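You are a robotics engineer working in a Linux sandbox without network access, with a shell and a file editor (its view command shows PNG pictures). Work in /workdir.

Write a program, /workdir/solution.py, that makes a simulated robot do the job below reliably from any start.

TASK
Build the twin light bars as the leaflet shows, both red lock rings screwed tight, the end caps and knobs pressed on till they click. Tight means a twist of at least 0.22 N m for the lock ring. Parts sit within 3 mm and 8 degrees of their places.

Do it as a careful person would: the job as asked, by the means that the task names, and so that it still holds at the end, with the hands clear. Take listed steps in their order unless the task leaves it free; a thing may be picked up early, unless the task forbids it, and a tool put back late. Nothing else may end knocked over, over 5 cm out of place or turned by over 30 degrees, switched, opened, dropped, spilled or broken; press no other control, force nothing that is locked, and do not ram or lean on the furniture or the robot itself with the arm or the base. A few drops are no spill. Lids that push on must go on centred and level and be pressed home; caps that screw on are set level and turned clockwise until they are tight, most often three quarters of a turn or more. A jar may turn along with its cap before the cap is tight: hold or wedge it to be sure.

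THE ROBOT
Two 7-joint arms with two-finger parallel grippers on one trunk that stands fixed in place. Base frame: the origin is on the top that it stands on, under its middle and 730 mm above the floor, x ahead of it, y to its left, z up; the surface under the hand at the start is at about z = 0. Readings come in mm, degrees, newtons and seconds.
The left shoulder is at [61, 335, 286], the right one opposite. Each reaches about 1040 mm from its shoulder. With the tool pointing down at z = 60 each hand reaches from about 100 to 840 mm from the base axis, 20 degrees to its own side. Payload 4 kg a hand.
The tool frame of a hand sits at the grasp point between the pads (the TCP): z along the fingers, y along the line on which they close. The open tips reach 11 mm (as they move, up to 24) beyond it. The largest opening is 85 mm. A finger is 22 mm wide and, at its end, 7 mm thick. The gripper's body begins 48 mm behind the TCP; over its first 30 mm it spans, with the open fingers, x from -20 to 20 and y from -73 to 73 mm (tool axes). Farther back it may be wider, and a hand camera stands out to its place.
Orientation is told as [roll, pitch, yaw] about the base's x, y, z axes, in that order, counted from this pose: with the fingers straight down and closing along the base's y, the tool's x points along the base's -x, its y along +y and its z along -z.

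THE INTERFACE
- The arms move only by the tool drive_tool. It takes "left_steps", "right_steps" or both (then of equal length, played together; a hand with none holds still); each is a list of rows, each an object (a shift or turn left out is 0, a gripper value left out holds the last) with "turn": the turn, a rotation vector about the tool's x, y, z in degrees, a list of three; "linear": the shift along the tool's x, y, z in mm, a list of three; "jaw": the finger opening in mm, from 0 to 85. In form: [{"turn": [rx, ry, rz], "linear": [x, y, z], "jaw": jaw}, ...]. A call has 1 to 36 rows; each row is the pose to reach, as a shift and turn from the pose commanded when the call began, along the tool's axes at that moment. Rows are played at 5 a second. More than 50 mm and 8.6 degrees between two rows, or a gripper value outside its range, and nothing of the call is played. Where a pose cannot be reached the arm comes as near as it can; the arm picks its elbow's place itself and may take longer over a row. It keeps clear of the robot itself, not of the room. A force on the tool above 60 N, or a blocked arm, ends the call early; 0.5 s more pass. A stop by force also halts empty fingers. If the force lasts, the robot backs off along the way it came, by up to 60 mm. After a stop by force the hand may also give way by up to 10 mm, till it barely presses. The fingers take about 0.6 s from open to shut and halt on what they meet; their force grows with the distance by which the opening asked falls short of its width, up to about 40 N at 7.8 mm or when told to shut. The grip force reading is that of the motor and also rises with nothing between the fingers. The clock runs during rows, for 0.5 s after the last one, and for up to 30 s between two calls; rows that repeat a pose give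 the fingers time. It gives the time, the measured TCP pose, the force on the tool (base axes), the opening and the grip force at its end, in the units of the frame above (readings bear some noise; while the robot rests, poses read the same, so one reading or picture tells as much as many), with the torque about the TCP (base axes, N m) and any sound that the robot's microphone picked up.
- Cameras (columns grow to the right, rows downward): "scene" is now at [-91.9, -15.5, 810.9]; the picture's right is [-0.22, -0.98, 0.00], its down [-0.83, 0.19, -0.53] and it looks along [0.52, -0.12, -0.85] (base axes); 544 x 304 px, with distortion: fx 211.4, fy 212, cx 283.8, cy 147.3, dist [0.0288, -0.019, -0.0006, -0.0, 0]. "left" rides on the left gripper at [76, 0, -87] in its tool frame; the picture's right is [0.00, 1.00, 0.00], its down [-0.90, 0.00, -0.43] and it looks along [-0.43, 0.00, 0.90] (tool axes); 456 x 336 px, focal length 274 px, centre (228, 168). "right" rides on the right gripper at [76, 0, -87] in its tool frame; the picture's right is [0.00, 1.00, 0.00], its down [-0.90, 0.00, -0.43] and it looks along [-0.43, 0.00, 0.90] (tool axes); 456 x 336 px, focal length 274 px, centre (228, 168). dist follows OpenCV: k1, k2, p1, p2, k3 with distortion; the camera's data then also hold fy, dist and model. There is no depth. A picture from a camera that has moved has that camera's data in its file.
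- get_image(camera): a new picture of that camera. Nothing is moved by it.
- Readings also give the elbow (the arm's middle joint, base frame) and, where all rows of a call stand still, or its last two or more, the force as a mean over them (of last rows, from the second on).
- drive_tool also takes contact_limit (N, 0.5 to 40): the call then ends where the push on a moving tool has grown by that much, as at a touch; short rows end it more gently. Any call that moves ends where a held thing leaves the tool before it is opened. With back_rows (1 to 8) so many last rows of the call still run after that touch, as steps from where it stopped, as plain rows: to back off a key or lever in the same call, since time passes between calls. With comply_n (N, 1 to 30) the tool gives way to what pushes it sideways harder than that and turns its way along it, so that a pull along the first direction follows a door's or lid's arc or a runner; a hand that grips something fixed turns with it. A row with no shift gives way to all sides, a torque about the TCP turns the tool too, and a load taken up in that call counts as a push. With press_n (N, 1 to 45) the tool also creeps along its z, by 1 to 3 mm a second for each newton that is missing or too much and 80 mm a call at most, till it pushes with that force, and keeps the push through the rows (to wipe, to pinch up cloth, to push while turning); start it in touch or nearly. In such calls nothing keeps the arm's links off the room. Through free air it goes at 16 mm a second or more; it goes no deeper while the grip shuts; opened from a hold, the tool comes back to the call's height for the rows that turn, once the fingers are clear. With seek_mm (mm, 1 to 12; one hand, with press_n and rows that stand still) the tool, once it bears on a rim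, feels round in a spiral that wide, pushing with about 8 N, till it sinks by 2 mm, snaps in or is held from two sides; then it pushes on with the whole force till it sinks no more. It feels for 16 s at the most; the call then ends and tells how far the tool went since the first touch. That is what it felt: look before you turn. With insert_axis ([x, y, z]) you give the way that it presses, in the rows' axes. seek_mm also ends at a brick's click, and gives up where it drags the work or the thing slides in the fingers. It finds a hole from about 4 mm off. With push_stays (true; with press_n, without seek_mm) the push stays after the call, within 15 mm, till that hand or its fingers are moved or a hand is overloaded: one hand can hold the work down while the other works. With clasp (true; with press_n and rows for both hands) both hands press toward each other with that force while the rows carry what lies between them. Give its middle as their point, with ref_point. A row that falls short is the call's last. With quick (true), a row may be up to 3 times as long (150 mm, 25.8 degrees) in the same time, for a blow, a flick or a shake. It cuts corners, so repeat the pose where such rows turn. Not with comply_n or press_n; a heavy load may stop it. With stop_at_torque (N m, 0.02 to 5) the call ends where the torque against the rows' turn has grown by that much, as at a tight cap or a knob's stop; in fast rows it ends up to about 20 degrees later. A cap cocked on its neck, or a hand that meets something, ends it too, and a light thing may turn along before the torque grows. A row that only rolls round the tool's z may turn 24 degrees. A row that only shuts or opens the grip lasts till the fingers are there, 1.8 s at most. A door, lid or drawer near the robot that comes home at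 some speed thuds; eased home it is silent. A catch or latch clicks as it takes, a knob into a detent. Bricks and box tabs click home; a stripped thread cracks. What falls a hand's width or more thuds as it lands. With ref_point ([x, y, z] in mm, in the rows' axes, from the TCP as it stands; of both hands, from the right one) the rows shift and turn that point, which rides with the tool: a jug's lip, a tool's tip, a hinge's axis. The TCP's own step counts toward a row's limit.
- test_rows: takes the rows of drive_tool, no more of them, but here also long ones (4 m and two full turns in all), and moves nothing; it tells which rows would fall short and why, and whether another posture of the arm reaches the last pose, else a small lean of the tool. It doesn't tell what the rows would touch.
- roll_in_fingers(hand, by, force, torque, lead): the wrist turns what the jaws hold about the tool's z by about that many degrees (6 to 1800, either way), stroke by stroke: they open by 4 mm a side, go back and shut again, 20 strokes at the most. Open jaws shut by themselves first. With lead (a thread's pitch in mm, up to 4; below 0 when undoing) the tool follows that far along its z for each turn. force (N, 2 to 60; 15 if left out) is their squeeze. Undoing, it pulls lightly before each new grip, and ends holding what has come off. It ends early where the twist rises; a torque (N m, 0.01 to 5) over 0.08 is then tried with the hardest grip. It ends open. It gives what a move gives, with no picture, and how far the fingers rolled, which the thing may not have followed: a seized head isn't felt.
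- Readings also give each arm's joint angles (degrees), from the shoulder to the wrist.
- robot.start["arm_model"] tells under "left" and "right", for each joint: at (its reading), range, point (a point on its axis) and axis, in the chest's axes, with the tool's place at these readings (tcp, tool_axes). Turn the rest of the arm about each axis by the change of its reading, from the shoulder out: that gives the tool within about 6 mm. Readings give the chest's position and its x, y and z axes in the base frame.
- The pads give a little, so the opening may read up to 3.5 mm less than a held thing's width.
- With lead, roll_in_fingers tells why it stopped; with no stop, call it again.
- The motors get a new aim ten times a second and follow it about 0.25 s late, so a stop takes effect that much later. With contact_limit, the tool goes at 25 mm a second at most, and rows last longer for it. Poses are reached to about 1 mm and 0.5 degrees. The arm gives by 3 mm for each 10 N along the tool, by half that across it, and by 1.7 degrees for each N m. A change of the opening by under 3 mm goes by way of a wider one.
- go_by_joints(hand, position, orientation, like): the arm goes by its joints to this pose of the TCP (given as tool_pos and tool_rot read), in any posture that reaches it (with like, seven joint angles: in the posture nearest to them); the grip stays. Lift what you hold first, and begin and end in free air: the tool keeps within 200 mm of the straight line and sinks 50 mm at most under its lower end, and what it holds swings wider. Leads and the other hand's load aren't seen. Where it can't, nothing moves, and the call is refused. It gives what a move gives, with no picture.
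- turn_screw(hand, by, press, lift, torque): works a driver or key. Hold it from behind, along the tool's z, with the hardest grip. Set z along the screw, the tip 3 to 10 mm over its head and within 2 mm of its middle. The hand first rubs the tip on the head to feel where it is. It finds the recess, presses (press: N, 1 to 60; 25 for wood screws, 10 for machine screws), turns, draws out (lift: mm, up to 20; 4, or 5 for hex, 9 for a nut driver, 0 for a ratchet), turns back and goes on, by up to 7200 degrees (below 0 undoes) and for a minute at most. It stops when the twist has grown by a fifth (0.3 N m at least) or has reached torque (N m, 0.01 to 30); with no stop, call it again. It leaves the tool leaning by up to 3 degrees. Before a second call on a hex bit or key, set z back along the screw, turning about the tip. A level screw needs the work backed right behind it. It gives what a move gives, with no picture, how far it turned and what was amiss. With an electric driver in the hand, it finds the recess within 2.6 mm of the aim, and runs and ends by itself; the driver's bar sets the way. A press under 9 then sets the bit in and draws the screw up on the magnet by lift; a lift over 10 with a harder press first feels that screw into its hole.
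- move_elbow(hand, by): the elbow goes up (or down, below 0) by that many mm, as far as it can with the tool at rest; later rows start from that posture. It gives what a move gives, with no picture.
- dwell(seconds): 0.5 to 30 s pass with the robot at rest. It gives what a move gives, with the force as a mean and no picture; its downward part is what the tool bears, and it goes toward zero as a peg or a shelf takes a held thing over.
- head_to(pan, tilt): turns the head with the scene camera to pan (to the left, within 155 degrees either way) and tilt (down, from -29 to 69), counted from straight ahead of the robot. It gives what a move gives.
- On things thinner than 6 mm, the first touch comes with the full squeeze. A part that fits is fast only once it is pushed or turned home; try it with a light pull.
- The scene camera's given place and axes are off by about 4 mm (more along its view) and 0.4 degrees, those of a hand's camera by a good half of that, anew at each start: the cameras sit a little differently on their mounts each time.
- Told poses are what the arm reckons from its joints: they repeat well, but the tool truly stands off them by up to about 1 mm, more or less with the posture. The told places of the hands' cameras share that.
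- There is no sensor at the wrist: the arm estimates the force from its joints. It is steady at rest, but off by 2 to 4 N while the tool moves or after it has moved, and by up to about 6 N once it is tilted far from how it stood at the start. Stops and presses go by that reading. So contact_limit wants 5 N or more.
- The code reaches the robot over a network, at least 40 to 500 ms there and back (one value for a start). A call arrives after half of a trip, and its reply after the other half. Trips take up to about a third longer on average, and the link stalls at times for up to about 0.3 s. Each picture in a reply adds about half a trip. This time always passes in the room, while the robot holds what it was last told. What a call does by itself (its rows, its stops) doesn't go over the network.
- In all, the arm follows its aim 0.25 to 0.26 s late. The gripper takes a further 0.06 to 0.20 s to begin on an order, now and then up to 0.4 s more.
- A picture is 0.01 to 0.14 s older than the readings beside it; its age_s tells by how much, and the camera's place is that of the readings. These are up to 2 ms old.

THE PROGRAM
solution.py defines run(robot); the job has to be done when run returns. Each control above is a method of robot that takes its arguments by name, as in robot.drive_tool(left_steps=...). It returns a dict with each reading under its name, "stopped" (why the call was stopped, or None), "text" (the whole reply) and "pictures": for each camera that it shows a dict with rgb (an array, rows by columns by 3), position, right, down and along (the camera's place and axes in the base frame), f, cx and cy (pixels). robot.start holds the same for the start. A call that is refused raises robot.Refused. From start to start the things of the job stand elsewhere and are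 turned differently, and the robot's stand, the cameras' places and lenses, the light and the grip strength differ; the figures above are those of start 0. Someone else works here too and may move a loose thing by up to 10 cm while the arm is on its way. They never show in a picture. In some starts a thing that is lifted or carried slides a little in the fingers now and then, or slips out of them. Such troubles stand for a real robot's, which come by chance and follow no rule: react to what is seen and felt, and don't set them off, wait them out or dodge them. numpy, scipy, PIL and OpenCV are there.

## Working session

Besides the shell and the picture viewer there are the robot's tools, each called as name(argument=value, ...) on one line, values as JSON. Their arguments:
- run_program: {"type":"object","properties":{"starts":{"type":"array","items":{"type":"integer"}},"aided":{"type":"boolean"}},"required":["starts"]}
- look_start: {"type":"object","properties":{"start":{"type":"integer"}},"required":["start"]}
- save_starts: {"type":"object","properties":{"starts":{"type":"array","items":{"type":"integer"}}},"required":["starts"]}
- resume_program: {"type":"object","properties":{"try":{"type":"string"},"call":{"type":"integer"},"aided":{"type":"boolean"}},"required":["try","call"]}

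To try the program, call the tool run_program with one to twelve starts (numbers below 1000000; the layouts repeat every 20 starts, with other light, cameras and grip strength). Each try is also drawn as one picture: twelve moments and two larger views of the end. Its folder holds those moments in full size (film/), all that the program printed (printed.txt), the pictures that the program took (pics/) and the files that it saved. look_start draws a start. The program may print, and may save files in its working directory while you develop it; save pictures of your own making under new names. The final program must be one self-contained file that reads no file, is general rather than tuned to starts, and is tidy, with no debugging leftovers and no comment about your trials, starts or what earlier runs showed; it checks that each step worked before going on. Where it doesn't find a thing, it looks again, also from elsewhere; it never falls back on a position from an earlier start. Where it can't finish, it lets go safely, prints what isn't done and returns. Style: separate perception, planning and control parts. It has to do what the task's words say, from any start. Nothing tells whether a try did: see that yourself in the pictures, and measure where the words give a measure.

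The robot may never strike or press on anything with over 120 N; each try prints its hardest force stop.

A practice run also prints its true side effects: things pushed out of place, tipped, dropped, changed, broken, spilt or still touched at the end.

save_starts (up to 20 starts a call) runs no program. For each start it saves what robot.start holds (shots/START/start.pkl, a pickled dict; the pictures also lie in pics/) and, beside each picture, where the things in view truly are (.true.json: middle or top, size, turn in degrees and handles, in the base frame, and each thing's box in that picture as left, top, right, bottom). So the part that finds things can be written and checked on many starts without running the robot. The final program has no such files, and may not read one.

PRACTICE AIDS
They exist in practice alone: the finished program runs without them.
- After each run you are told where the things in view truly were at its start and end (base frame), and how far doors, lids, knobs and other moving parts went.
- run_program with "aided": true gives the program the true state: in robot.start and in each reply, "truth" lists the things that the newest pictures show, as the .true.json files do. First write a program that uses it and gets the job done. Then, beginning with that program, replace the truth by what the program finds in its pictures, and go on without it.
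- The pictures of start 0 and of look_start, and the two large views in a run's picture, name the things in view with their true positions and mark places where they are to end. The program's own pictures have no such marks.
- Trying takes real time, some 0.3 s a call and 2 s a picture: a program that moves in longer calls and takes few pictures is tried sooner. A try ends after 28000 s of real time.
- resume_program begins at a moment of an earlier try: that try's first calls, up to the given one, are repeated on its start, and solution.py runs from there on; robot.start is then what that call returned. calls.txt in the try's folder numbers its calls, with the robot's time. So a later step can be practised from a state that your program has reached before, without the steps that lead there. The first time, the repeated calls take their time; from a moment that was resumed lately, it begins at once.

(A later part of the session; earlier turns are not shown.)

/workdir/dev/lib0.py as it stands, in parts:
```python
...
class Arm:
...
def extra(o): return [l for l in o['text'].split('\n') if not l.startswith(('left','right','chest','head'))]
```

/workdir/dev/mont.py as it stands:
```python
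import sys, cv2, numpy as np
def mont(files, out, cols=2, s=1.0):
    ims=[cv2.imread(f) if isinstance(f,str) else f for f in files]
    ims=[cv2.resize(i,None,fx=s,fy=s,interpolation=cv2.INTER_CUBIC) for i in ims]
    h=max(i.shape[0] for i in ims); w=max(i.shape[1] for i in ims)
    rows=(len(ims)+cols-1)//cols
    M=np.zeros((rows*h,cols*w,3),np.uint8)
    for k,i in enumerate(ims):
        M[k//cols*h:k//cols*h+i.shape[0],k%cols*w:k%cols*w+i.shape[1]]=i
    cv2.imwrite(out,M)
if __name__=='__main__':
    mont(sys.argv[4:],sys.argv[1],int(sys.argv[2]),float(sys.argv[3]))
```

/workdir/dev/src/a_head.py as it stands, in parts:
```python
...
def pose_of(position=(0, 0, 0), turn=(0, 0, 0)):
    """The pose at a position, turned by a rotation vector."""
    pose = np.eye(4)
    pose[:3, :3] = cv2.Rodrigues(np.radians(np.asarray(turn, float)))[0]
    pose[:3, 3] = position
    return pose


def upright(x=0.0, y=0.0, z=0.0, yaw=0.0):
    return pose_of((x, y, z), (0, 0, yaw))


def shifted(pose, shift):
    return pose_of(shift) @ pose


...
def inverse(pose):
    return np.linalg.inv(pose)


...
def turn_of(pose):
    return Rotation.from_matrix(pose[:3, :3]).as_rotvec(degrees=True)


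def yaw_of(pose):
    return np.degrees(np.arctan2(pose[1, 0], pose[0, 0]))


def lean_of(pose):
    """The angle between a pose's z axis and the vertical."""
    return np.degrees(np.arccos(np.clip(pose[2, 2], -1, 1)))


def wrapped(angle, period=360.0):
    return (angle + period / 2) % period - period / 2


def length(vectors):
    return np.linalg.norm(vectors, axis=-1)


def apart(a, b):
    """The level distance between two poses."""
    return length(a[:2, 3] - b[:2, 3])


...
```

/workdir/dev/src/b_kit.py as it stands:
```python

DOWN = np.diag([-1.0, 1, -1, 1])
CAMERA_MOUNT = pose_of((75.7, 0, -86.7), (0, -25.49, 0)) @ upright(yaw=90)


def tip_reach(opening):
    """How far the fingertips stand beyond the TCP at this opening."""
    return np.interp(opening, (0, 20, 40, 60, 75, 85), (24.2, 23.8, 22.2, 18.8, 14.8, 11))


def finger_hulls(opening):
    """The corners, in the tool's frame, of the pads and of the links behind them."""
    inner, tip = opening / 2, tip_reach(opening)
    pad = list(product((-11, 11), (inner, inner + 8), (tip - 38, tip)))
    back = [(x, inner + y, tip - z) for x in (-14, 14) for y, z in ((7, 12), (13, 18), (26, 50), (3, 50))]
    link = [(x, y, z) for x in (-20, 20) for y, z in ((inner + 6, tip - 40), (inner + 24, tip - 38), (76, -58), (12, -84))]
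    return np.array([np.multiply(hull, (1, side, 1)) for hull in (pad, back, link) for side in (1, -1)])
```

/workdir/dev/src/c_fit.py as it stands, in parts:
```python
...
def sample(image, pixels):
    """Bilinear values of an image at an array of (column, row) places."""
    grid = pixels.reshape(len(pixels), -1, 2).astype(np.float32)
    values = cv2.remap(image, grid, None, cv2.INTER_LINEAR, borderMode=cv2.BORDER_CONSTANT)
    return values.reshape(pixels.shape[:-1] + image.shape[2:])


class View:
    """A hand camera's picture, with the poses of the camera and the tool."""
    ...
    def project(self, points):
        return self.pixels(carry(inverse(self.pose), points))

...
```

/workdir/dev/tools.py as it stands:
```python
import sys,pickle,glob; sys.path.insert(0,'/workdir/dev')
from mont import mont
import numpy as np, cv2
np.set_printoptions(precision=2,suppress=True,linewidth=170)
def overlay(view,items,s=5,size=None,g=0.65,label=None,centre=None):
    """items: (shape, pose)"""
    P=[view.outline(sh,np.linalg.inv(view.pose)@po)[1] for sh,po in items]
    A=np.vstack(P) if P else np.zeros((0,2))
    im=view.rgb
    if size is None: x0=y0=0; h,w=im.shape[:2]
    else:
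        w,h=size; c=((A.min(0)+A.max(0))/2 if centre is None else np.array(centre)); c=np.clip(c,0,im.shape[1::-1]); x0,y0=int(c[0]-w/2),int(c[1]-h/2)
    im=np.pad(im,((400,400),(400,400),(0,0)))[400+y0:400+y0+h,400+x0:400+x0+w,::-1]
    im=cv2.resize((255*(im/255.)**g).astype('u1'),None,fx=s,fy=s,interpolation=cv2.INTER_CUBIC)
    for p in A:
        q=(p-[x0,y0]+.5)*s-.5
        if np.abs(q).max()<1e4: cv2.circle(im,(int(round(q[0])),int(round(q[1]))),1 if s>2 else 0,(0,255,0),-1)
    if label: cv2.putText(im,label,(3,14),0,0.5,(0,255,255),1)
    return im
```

```bash
cd /workdir; R=$(ls -d runs/* | tail -1); head -3 $R/printed.txt
```

```text
['clock: 189.0', 'left_tool_pos: [344.1, 85.4, 56.2]', 'left_tool_rot: [-0.2, -0.5, -89.6]', 'left_ft_force: [-0.8, 0.3, 0.9]', 'left_mean force: [-1.47, 0.5, 0.89]', 'left_moment: [-0.03, -0.21, 0.07]', 'left_width: 56.4', 'left_grasp_force: 0.0', 'fingers rolled: 990.0', 'strokes: 6']
['clock: 214.9', 'left_tool_pos: [344.0, 85.1, 56.1]', 'left_tool_rot: [0.0, 0.3, 51.2]', 'left_ft_force: [-1.6, 0.6, -0.7]', 'left_mean force: [-1.27, 0.26, -1.39]', 'left_moment: [-0.08, -0.27, 0.05]', 'left_width: 56.0', 'left_grasp_force: 0.0', 'fingers rolled: 91.0', 'strokes: 3', 'stopped: the twist at the wrist rose to the torque asked for'] the twist at the wrist rose to the torque asked for
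['clock: 227.0', 'left_tool_pos: [344.1, 85.0, 55.8]', 'left_tool_rot: [0.2, 0.2, 50.9]', 'left_ft_force: [-1.5, 1.5, -0.6]', 'left_mean force: [-1.71, 0.59, -0.37]', 'left_moment: [-0.19, -0.19, 0.12]', 'left_width: 55.2', 'left_grasp_force: 0.0', 'fingers rolled: 0.0', 'strokes: 2', 'stopped: the twist at the wrist rose to the torque asked for'] the twist at the wrist rose to the torque asked for
```

```bash
cd /workdir; cat dev/lib0.py > solution.py; cat >> solution.py <<'E'
def run(robot):
    L=Arm(robot,'left')
    def tr():
        o=robot.get_image(camera='left'); print('    ',[(t['centre'],t['yaw']) for t in o['truth'] if t['name'] in('lock ring','light bar plinth') and t['centre'][2]>20])
    for t in (0.15,0.22,0.3,0.38,0.46,0.6,1.0):
        o=robot.roll_in_fingers(hand='left',by=300,force=25,torque=t,lead=2); print(t,extra(o),o['left_tool_pos'],o['left_tool_rot'],o['left_joint angles'][6]); tr()
E
```

```text
(no output)
```

resume_program(try="006_start8", call=78, aided=true)

```text
start 8: the program ran to its end; ended at 338 s after 14 calls; force stops 0; side effects: none; picture: runs/008_start8/film.png
truly, at the start (base frame, mm): light bar plinth middle [345.0, -10.0, 24.0], turned -90.0 degrees; foot adapter middle [382.0, 173.0, 13.0], turned 109.0 degrees; light stick middle [59.0, 190.0, 54.0], turned 173.0 degrees; diffuser tube middle [178.0, 299.0, 39.0], turned 97.0 degrees; light stick middle [248.0, 175.0, 54.0], turned -166.0 degrees; diffuser tube middle [463.0, -26.0, 39.0], turned 47.0 degrees; foot adapter middle [258.0, -27.0, 13.0], turned 39.0 degrees; light stick middle [108.0, -153.0, 54.0], turned 13.0 degrees; diffuser tube middle [352.0, -247.0, 39.0], turned 111.0 degrees; light stick middle [299.0, -298.0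, 54.0], turned -90.0 degrees; diffuser tube middle [437.0, -92.0, 39.0], turned 38.0 degrees; battery pack middle [209.0, 56.0, 15.0], turned 135.0 degrees; lock ring middle [449.0, 124.0, 8.0], turned -7.0 degrees; end cap middle [254.0, -98.0, 10.0], turned -162.0 degrees; blue knob middle [199.0, -25.0, 8.0], turned -9.0 degrees; lock ring middle [412.0, -193.0, 8.0], turned -77.0 degrees
truly, at the end (base frame, mm): light bar plinth middle [345.0, -10.0, 24.0], turned -90.0 degrees; foot adapter middle [345.0, 85.0, 53.0], turned 89.0 degrees; light stick middle [59.0, 190.0, 54.0], turned 173.0 degrees; diffuser tube middle [178.0, 299.0, 39.0], turned 97.0 degrees; light stick middle [248.0, 175.0, 54.0], turned -166.0 degrees; diffuser tube middle [463.0, -26.0, 39.0], turned 47.0 degrees; foot adapter middle [258.0, -27.0, 13.0], turned 39.0 degrees; light stick middle [108.0, -153.0, 54.0], turned 13.0 degrees; diffuser tube middle [352.0, -247.0, 39.0], turned 111.0 degrees; light stick middle [299.0, -298.0, 54.0], turned -90.0 degrees; diffuser tube middle [437.0, -92.0, 39.0], turned 38.0 degrees; battery pack middle [362.0, -10.0, 27.0], turned 90.0 degrees; lock ring middle [345.0, 85.0, 39.0], turned 151.0 degrees; end cap middle [254.0, -98.0, 10.0], turned -162.0 degrees; blue knob middle [320.0, 18.0, 38.0], turned -14.0 degrees; lock ring middle [412.0, -193.0, 8.0], turned -77.0 degrees
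0.15 ['clock: 214.7', 'fingers rolled: 91.0', 'strokes: 3', 'stopped: the twist at the wrist rose to the torque asked for'] [344.2, 85.1, 55.8] [0.1, 0.1, 57.0] 50.0
     [([345.0, -10.0, 24.0], -90.0), ([344.0, 85.0, 39.0], 162.0)]
0.22 ['clock: 227.2', 'fingers rolled: 0.0', 'strokes: 2', 'stopped: the twist at the wrist rose to the torque asked for'] [344.2, 85.2, 55.7] [0.1, 0.1, 56.6] 50.2
     [([345.0, -10.0, 24.0], -90.0), ([344.0, 85.0, 39.0], 161.0)]
0.3 ['clock: 239.8', 'fingers rolled: 1.0', 'strokes: 2', 'stopped: the twist at the wrist rose to the torque asked for'] [344.5, 85.5, 55.4] [0.1, 0.0, 55.0] 51.3
     [([345.0, -10.0, 24.0], -90.0), ([344.0, 85.0, 39.0], 160.0)]
0.38 ['clock: 252.3', 'fingers rolled: 0.0', 'strokes: 2', 'stopped: the twist at the wrist rose to the torque asked for'] [344.8, 85.8, 55.2] [0.1, 0.0, 54.2] 51.9
     [([345.0, -10.0, 24.0], -90.0), ([344.0, 85.0, 39.0], 159.0)]
0.46 ['clock: 265.4', 'fingers rolled: 1.0', 'strokes: 2', 'stopped: the twist at the wrist rose to the torque asked for'] [345.0, 85.9, 55.0] [0.2, 0.0, 48.2] 56.5
     [([345.0, -10.0, 24.0], -90.0), ([344.0, 85.0, 39.0], 155.0)]
0.6 ['clock: 302.5', 'fingers rolled: 116.0', 'strokes: 5', 'stopped: the twist at the wrist rose to the torque asked for'] [344.6, 85.2, 55.6] [0.1, -0.7, 105.6] 14.2
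     [([345.0, -10.0, 24.0], -90.0), ([345.0, 85.0, 39.0], 153.0)]
1.0 ['clock: 337.1', 'fingers rolled: 300.0', 'strokes: 5'] [345.2, 85.0, 56.3] [0.3, 0.1, -14.2] 105.0
     [([345.0, -10.0, 24.0], -90.0), ([345.0, 85.0, 39.0], 151.0)]
```

```bash
cd /workdir/dev
cat > src/f_reach.py <<'E'


# =============================================================================
# Planning
# =============================================================================

SIDES = {"left": 1, "right": -1}
SHOULDER = np.array([60.0, 330, 286])
UPPER_ARM, FOREARM, WRIST_TO_TCP = 421.0, 314.5, 309.5


def tool_pose(x, y, z, yaw, tilt=0.0):
    """The tool pointing down, then tilted about its closing line (camera upward)."""
    return upright(x, y, z, yaw) @ pose_of(turn=(0, tilt, 0)) @ DOWN


def shoulder_of(side):
    return SHOULDER * (1, SIDES[side], 1)


def wrist_of(tool):
    return tool[:3, 3] - WRIST_TO_TCP * tool[:3, 2]


def elbow_circle(side, tool):
    """The middle of the circle that the elbow can be on, and its radii upward and outward."""
    line = wrist_of(tool) - shoulder_of(side)
    span = np.clip(length(line), 150, 730)
    line /= length(line)
    along = (UPPER_ARM ** 2 - FOREARM ** 2 + span ** 2) / (2 * span)
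    sideways = np.cross((0, 0, 1), line)
    sideways *= np.sqrt(UPPER_ARM ** 2 - along ** 2) / length(sideways)
    return shoulder_of(side) + along * line, np.cross(line, sideways), SIDES[side] * sideways


def posture(side, tool, swivel):
    """The elbow's place and the wrist's bend and roll, with the elbow swung out by swivel."""
    middle, up, out = elbow_circle(side, tool)
    elbow = middle + np.cos(np.radians(swivel)) * up + np.sin(np.radians(swivel)) * out
    forearm = (wrist_of(tool) - elbow) @ tool[:3, :3]
    bend = np.arctan2(length(forearm[:2]), forearm[2])
    return elbow, np.degrees(bend), -SIDES[side] * np.degrees(np.arctan2(forearm[1], forearm[0]))


def lean_and_yaw(tool):
    """Splits a tool's orientation into a turn about the vertical and a lean after it."""
    axis = np.cross(tool[:3, 2], (0, 0, 1))
    lean = axis / (length(axis) + 1e-12) * lean_of(tool @ DOWN)
    return lean, yaw_of(pose_of(turn=-lean) @ tool @ DOWN)


def line_between(start, goal, stride, full_turns=0):
    """Poses from start to goal, at most a stride and a row's turn apart."""
    (lean, yaw), (end_lean, end_yaw) = lean_and_yaw(start), lean_and_yaw(goal)
    shift, turn = goal[:3, 3] - start[:3, 3], wrapped(end_yaw - yaw) + 360 * full_turns
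    count = int(max(length(shift) / stride, (abs(turn) + length(end_lean - lean)) / 8.3)) + 1
    return [pose_of(start[:3, 3] + share * shift, lean + share * (end_lean - lean)) @ upright(yaw=yaw + share * turn) @ DOWN
            for share in np.arange(1, count + 1) / count]


def route_between(side, start, goal, swivel, roll):
    """A way to the goal that keeps the wrist off its stops and goes round the arm's own column."""
    def end_roll(poses):
        rolls = [roll] + [posture(side, pose, swivel)[2] for pose in poses]
        return abs(np.unwrap(rolls, period=360)[-1])

    def radial(pose):
        return (wrist_of(pose) - shoulder_of(side)) * (1, 1, 0)

    least = min(length(radial(start)), length(radial(goal)), 290)
    routes = [[shifted(pose, radial(pose) * max(least / length(radial(pose)) - 1, 0))
               for pose in line_between(start, goal, 32, turns)] for turns in (0, 1, -1)]
    return min(routes, key=end_roll)
E
cat > src/h_arm.py <<'E'


# =============================================================================
# Control
# =============================================================================


class Setback(Exception):
    """A step did not go as planned."""


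class Arm:
    """One arm with its gripper and its camera."""

    def __init__(self, robot, side):
        self.robot, self.side = robot, side
        self.mount = CAMERA_MOUNT
        self.sounds = []
        self.read(robot.start)
        self.aim = self.pose

    def read(self, reply):
        def reading(name):
            return np.array(reply[f"{self.side}_{name}"], float)

        turn = Rotation.from_euler("xyz", reading("tool_rot"), degrees=True).as_rotvec(degrees=True)
        self.pose = pose_of(reading("tool_pos"), turn) @ DOWN
        self.opening, self.force = float(reading("width")), reading("ft_force")
        self.roll, self.elbow = reading("joint angles")[6], reading("elbow")
        middle, up, out = elbow_circle(self.side, self.pose)
        self.swivel = np.degrees(np.arctan2((self.elbow - middle) @ out, (self.elbow - middle) @ up))
        self.sounds += [line[6:].strip() for line in reply["text"].splitlines() if line.startswith("heard:")]
        self.reply = reply  #DEV
        return reply["stopped"]

    def rows(self, poses, **more):
        steps = [inverse(self.aim) @ pose for pose in poses]
        return {f"{self.side}_steps": [{"linear": step[:3, 3].tolist(), "turn": turn_of(step).tolist(), **more}
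                                       for step in steps]}

    def drive(self, poses, jaw=None, **options):
        """Plays the poses as rows, and gives the reason if that was stopped."""
        for first in range(0, len(poses), 36):
            part = poses[first:first + 36]
            rows = self.rows(part) if jaw is None else self.rows(part, jaw=float(jaw))
            stopped = self.read(self.robot.drive_tool(**rows, **options))
            miss = inverse(part[-1]) @ self.pose
            short = length(miss[:3, 3]) > 3 or length(turn_of(miss)) > 1.5
            self.aim = self.pose if stopped or short else part[-1]
            if stopped or short:
                return stopped or "the arm fell short"
        return None

    def look(self, tag=""):
        reply = self.robot.get_image(camera=self.side)
        view = View(reply["pictures"][self.side], self.mount, self.opening)
        record(self, reply, view, tag)  #DEV
        return view
E
cat > src/z_dev.py <<'E'


import pickle, time
LOG=[]
np.set_printoptions(precision=1,suppress=True,linewidth=200)
def record(arm,reply,view,tag):
    p=dict(reply['pictures'][arm.side]); p['rgb']=None
    view.number=len(LOG); view.fits=[]
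    LOG.append(dict(tag=tag,side=arm.side,pic=p,mount=arm.mount,width=arm.opening,truth=reply.get('truth'),fits=view.fits))
def dump(): pickle.dump(LOG,open('log.pkl','wb'))
E
cat >> tools.py <<'E'
def load(run):
    run=glob.glob(f'/workdir/runs/{int(run):03d}_*')[0] if str(run).isdigit() else run
    L=pickle.load(open(run+'/log.pkl','rb'))
    fs=[f for f in glob.glob(run+'/pics/*.png') if '/000_' not in f and 'scene' not in f]
    fs.sort(key=lambda f:int(f.split('/')[-1].split('_')[0]))
    for l,f in zip(L,fs): l['file']=f
    return L
def mkview(View,l,mount=None):
    p=dict(l['pic']); p['rgb']=cv2.imread(l['file'])[:,:,::-1]
    v=View(p,l['mount'] if mount is None else mount,l['width']); v.fits=[]; v.number=-1
    return v
E
cat > surv.py <<'E'
def run(robot):
    arms={s:Arm(robot,s) for s in SIDES}
    def go(a,x,y,z,yaw,tilt=0,m=True):
        k=SIDES[a.side] if m else 1; g=tool_pose(x,k*y,z,k*yaw,tilt)
        r=route_between(a.side,a.aim,g,a.swivel,a.roll); st=a.drive(r+r[-1:])
        print(a.side,x,y,z,yaw,st,a.pose[:3,3],'swivel %.0f roll %.0f'%(a.swivel,a.roll),np.array(posture(a.side,a.pose,a.swivel)[1:]),a.reply[a.side+'_joint angles'][5])
    go(arms['right'],340,470,330,40)
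    for a in arms.values():
        for p in [(450,200,290,0),(310,90,290,0),(350,210,290,90),(240,90,290,160)]:
            go(a,*p); a.look('survey')
        for yaw in (180,270,90):
            go(a,340,0,160,yaw); a.look('calib')
        go(a,340,0,300,60)
        if a.side=='right':
            print(robot.test_rows(**a.rows([tool_pose(150,-330,30,0),tool_pose(60,200,30,0),tool_pose(300,0,30,-60)]))['text'])
        go(a,340,470,330,40)
    robot.get_image(camera='scene')
    dump()
E
cat src/a_head.py src/b_kit.py src/c_fit.py src/f_reach.py src/h_arm.py src/z_dev.py surv.py > ../solution.py
```

```text
(no output)
```

run_program(starts=[14], aided=true)

```text
start 14: the program ran to its end; ended at 72 s after 35 calls; force stops 0; side effects: none; picture: runs/009_start14/film.png
truly, at the start (base frame, mm): light bar plinth middle [349.0, 38.0, 24.0], turned 66.0 degrees; foot adapter middle [344.0, 306.0, 13.0], turned -142.0 degrees; light stick middle [285.0, 277.0, 54.0], turned -47.0 degrees; diffuser tube middle [421.0, 223.0, 39.0], turned 91.0 degrees; light stick middle [31.0, 188.0, 54.0], turned 128.0 degrees; diffuser tube middle [192.0, 160.0, 39.0], turned 2.0 degrees; foot adapter middle [140.0, -58.0, 13.0], turned -76.0 degrees; light stick middle [116.0, 63.0, 54.0], turned -122.0 degrees; diffuser tube middle [156.0, -245.0, 39.0], turned 0.0 degrees; light stick middle [404.0, -159.0, 54.0], turned 14.0 degrees; diffuser tube middle [173.0, -325.0, 39.0], turned -41.0 degrees; battery pack middle [193.0, -122.0, 15.0], turned 178.0 degrees; lock ring middle [218.0, 228.0, 8.0], turned 0.0 degrees; end cap middle [117.0, 207.0, 10.0], turned -173.0 degrees; blue knob middle [199.0, 33.0, 8.0], turned -21.0 degrees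; lock ring middle [302.0, -224.0, 8.0], turned 159.0 degrees
truly, at the end (base frame, mm): light bar plinth middle [349.0, 38.0, 24.0], turned 66.0 degrees; foot adapter middle [344.0, 306.0, 13.0], turned -142.0 degrees; light stick middle [285.0, 277.0, 54.0], turned -47.0 degrees; diffuser tube middle [421.0, 223.0, 39.0], turned 91.0 degrees; light stick middle [31.0, 188.0, 54.0], turned 128.0 degrees; diffuser tube middle [192.0, 160.0, 39.0], turned 2.0 degrees; foot adapter middle [140.0, -58.0, 13.0], turned -76.0 degrees; light stick middle [116.0, 63.0, 54.0], turned -122.0 degrees; diffuser tube middle [156.0, -245.0, 39.0], turned 0.0 degrees; light stick middle [404.0, -159.0, 54.0], turned 14.0 degrees; diffuser tube middle [173.0, -325.0, 39.0], turned -41.0 degrees; battery pack middle [193.0, -122.0, 15.0], turned 178.0 degrees; lock ring middle [218.0, 228.0, 8.0], turned 0.0 degrees; end cap middle [117.0, 207.0, 10.0], turned -173.0 degrees; blue knob middle [199.0, 33.0, 8.0], turned -21.0 degrees; lock ring middle [302.0, -224.0, 8.0], turned 159.0 degrees
right 340 470 330 40 None [ 339.3 -470.1  330.2] swivel 2 roll 166 [ 77.7 165.1] 77.7
left 450 200 290 0 None [449.4 200.1 289.9] swivel 34 roll 135 [ 79.4 133.7] 78.9
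left 310 90 290 0 None [309.3  89.9 289.9] swivel 24 roll 115 [ 73.9 114.1] 73.5
left 350 210 290 90 None [349.6 209.9 289.7] swivel 6 roll 63 [70.3 61.6] 70.2
left 240 90 290 160 None [239.5  90.1 290. ] swivel 3 roll -35 [ 70.1 -36.8] 70.2
left 340 0 160 180 None [339.6  -0.3 159.7] swivel 20 roll -70 [ 55.3 -71.4] 55.0
left 340 0 160 270 None [339.9   0.4 159.8] swivel 7 roll -146 [  52.1 -147.4] 52.1
left 340 0 160 90 None [339.9   0.  160.1] swivel 37 roll 5 [63.1  3.7] 62.5
left 340 0 300 60 None [340.1   0.  300.1] swivel 44 roll 39 [85.9 37.7] 85.3
left 340 470 330 40 None [340.2 470.3 330.1] swivel 76 roll 107 [103. 106.] 102.2
right 450 200 290 0 None [ 450.  -200.2  289.6] swivel 14 roll 152 [ 74.1 150.2] 73.9
right 310 90 290 0 None [309.9 -90.3 290.3] swivel 9 roll 129 [ 71.2 127.4] 71.1
right 350 210 290 90 None [ 350.3 -210.3  289.9] swivel 3 roll 66 [69.9 64.9] 69.9
right 240 90 290 160 None [239.9 -90.6 289.7] swivel 2 roll -34 [ 69.8 -35.2] 69.9
right 340 0 160 180 None [340.    0.3 159.3] swivel 15 roll -65 [ 53.9 -66.4] 53.6
right 340 0 160 270 None [340.   -0.2 160.2] swivel 3 roll -141 [  51.7 -143. ] 51.6
right 340 0 160 90 None [339.7   0.1 160. ] swivel 30 roll 10 [59.4  9.3] 58.8
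right 340 0 300 60 None [340.   -0.2 300. ] swivel 36 roll 44 [82.6 43. ] 82.1
right hand would fall short: row 1, 2, 3 (row 1: joint 4 at its end (1 is at the shoulder); short by 152.0 mm and 20.0 degrees; another posture of the arm reaches the last pose)
right 340 470 330 40 None [ 339.2 -470.2  330.3] swivel 72 roll 110 [100.8 109. ] 100.0
```

```bash
cd /workdir; python3 dev/mont.py /tmp/a.png 4 1 $(ls runs/009_start14/pics/*.png | tail -n +4)
```

```text
(no output)
```

View /tmp/a.png

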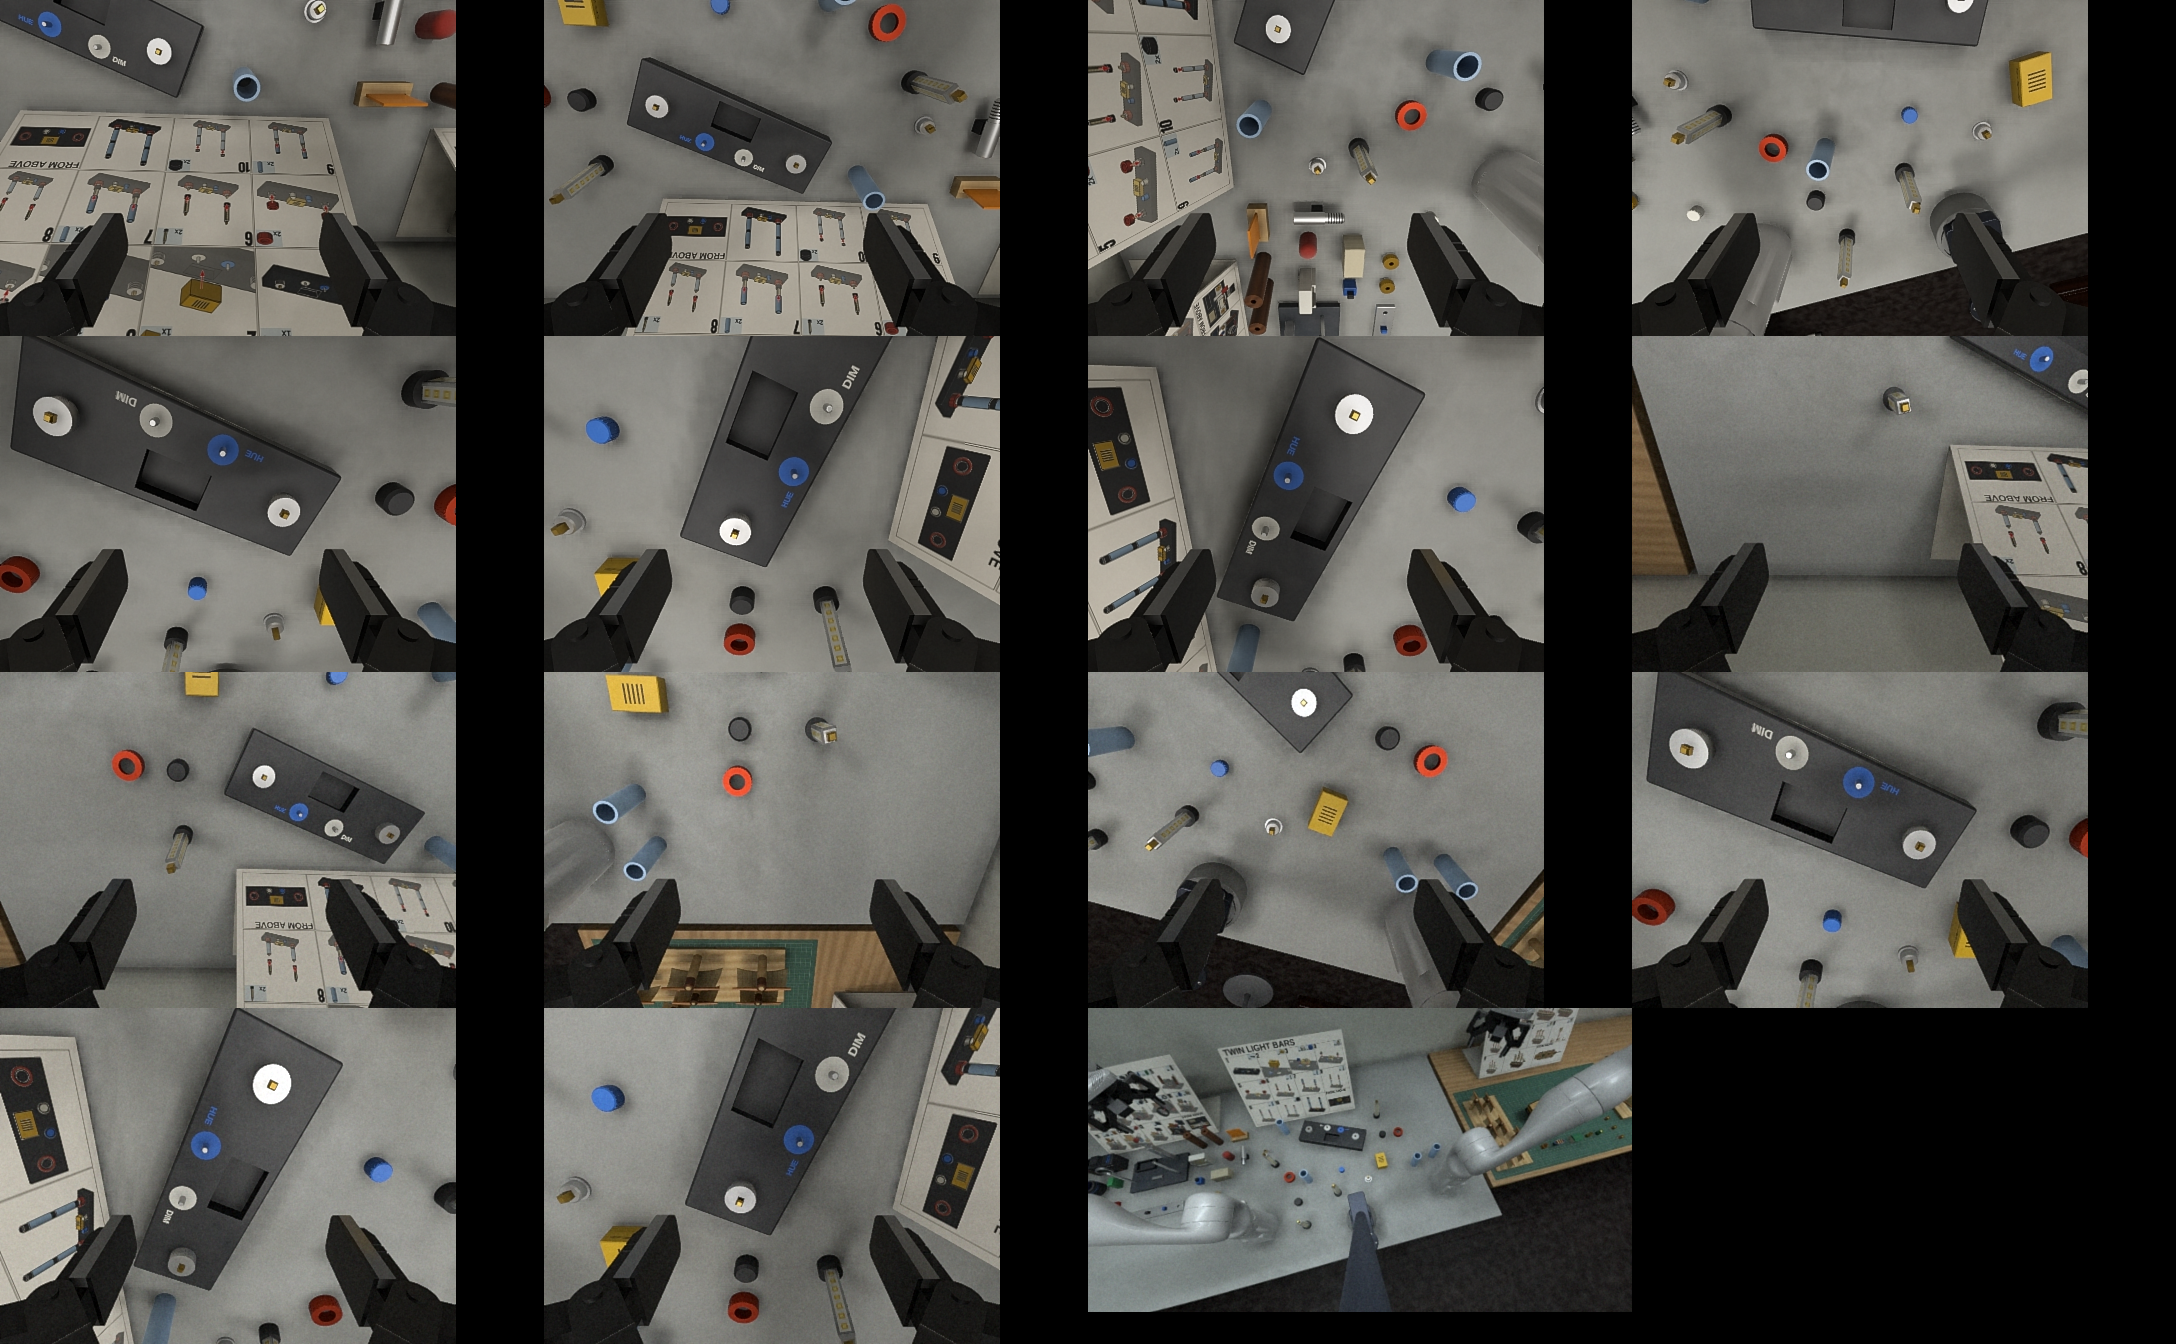

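```bash
cd /workdir/dev; cat > t4.py <<'E'
from tools import *
for f in ['a_head','b_kit','c_fit','f_reach']: exec(open(f'/workdir/dev/src/{f}.py').read())
X,Y=np.meshgrid(np.arange(640,-41,-40),np.arange(480,-481,-30),indexing='ij'); P=np.stack([X,Y,0*X],-1).astype(float)
N=0*X
for k in (1,-1):
  for x,y,z,yaw in [(430,250,300,0),(290,110,300,0),(380,170,300,80),(260,240,300,110),(250,90,300,165)]:
    T=tool_pose(x,k*y,z,k*yaw)@CAMERA_MOUNT
    v=View(dict(rgb=np.ones((336,456,3)),f=274,cx=228,cy=168,right=T[:3,0],down=T[:3,1],along=T[:3,2],position=T[:3,3]),CAMERA_MOUNT,85)
    N=N+(sample(cv2.erode(v.clear,np.ones((11,11))),v.project(P))>.9)
for x,r in zip(X[:,0],N): print('%4d'%x,' '.join(map(str,r)))
E
python3 t4.py
python3 - <<'E'
s=open('surv.py').read()
s=s.replace("[(450,200,290,0),(310,90,290,0),(350,210,290,90),(240,90,290,160)]","[(430,250,300,0),(290,110,300,0),(380,170,300,80),(260,240,300,110),(250,90,300,165)]")
s=s.replace("        print(a.side,x,y","        if st: print(a.side,x,y")
s=s.replace("""            print(robot.test_rows(**a.rows([tool_pose(150,-330,30,0),tool_pose(60,200,30,0),tool_pose(300,0,30,-60)]))['text'])
""","""            if abs(robot.start['left_tool_pos'][0]-451.5)<1:
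                go(a,350,200,330,-90,-64); b=arms['left']
                for yaw,jaw in ((0,85),(90,85),(90,30),(270,30)):
                    go(b,350,60,230,yaw); b.drive([b.aim]*2,jaw); a.look('hand'); LOG[-1]['b']=b.pose
                go(b,340,470,330,40)
""").replace("    robot.get_image(camera='scene')\n","")
open('surv.py','w').write(s)
E
cat src/a_head.py src/b_kit.py src/c_fit.py src/f_reach.py src/h_arm.py src/z_dev.py surv.py > ../solution.py
```

```text
 640 0 0 0 1 1 1 2 3 3 3 3 3 4 3 4 2 2 2 4 3 4 3 3 3 3 3 2 1 1 1 0 0 0
 600 2 1 0 1 1 1 1 3 3 3 3 3 3 3 3 5 4 5 3 3 3 3 3 3 3 3 1 1 1 1 0 1 2
 560 3 2 2 2 2 2 2 2 3 3 3 3 3 4 4 5 4 5 4 4 3 3 3 3 3 3 2 2 2 2 2 2 3
 520 4 4 3 3 3 3 3 4 5 4 3 3 3 3 4 4 4 4 4 3 3 3 3 4 5 4 3 3 3 3 3 4 4
 480 4 4 4 4 4 3 3 3 5 5 4 4 3 3 4 4 4 4 4 3 3 4 4 5 5 3 3 3 4 4 4 4 4
 440 3 4 4 4 4 4 4 4 5 5 4 4 4 4 4 4 4 4 4 4 4 4 4 5 5 4 4 4 4 4 4 4 3
 400 2 4 4 4 4 5 5 5 5 5 5 4 4 4 4 4 4 4 4 4 4 4 5 5 5 5 5 5 4 4 4 4 2
 360 2 3 4 4 5 5 5 5 5 6 6 5 5 5 3 4 4 4 3 5 5 5 6 6 5 5 5 5 5 4 4 3 2
 320 2 2 3 4 4 4 4 4 4 4 5 5 4 4 4 4 4 4 4 4 4 5 5 4 4 4 4 4 4 4 3 2 2
 280 2 2 2 4 4 4 4 4 4 4 6 6 5 5 4 4 4 4 4 5 5 6 6 4 4 4 4 4 4 4 2 2 2
 240 1 1 2 3 4 4 4 4 4 4 5 6 6 5 4 4 4 4 4 5 6 6 5 4 4 4 4 4 4 3 2 1 1
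 200 1 2 2 2 4 4 4 4 4 4 5 6 6 4 4 4 4 4 4 4 6 6 5 4 4 4 4 4 4 2 2 2 1
 160 2 2 2 3 3 3 3 3 3 3 4 4 4 3 2 2 2 2 2 3 4 4 4 3 3 3 3 3 3 3 2 2 2
 120 2 2 3 2 2 2 2 3 3 3 4 4 4 3 2 2 2 2 2 3 4 4 4 3 3 3 2 2 2 2 3 2 2
  80 2 2 2 2 2 2 2 3 3 3 3 3 3 3 3 2 2 2 3 3 3 3 3 3 3 3 2 2 2 2 2 2 2
  40 2 1 1 0 0 1 2 2 2 3 3 3 3 3 3 1 2 1 3 3 3 3 3 3 2 2 2 1 0 0 1 1 2
   0 1 0 0 0 0 0 2 2 2 3 3 3 3 1 1 1 2 1 1 1 3 3 3 3 2 2 2 0 0 0 0 0 1
 -40 0 0 0 0 1 2 2 2 2 3 3 2 1 1 1 1 0 1 1 1 1 2 3 3 2 2 2 2 1 0 0 0 0
```

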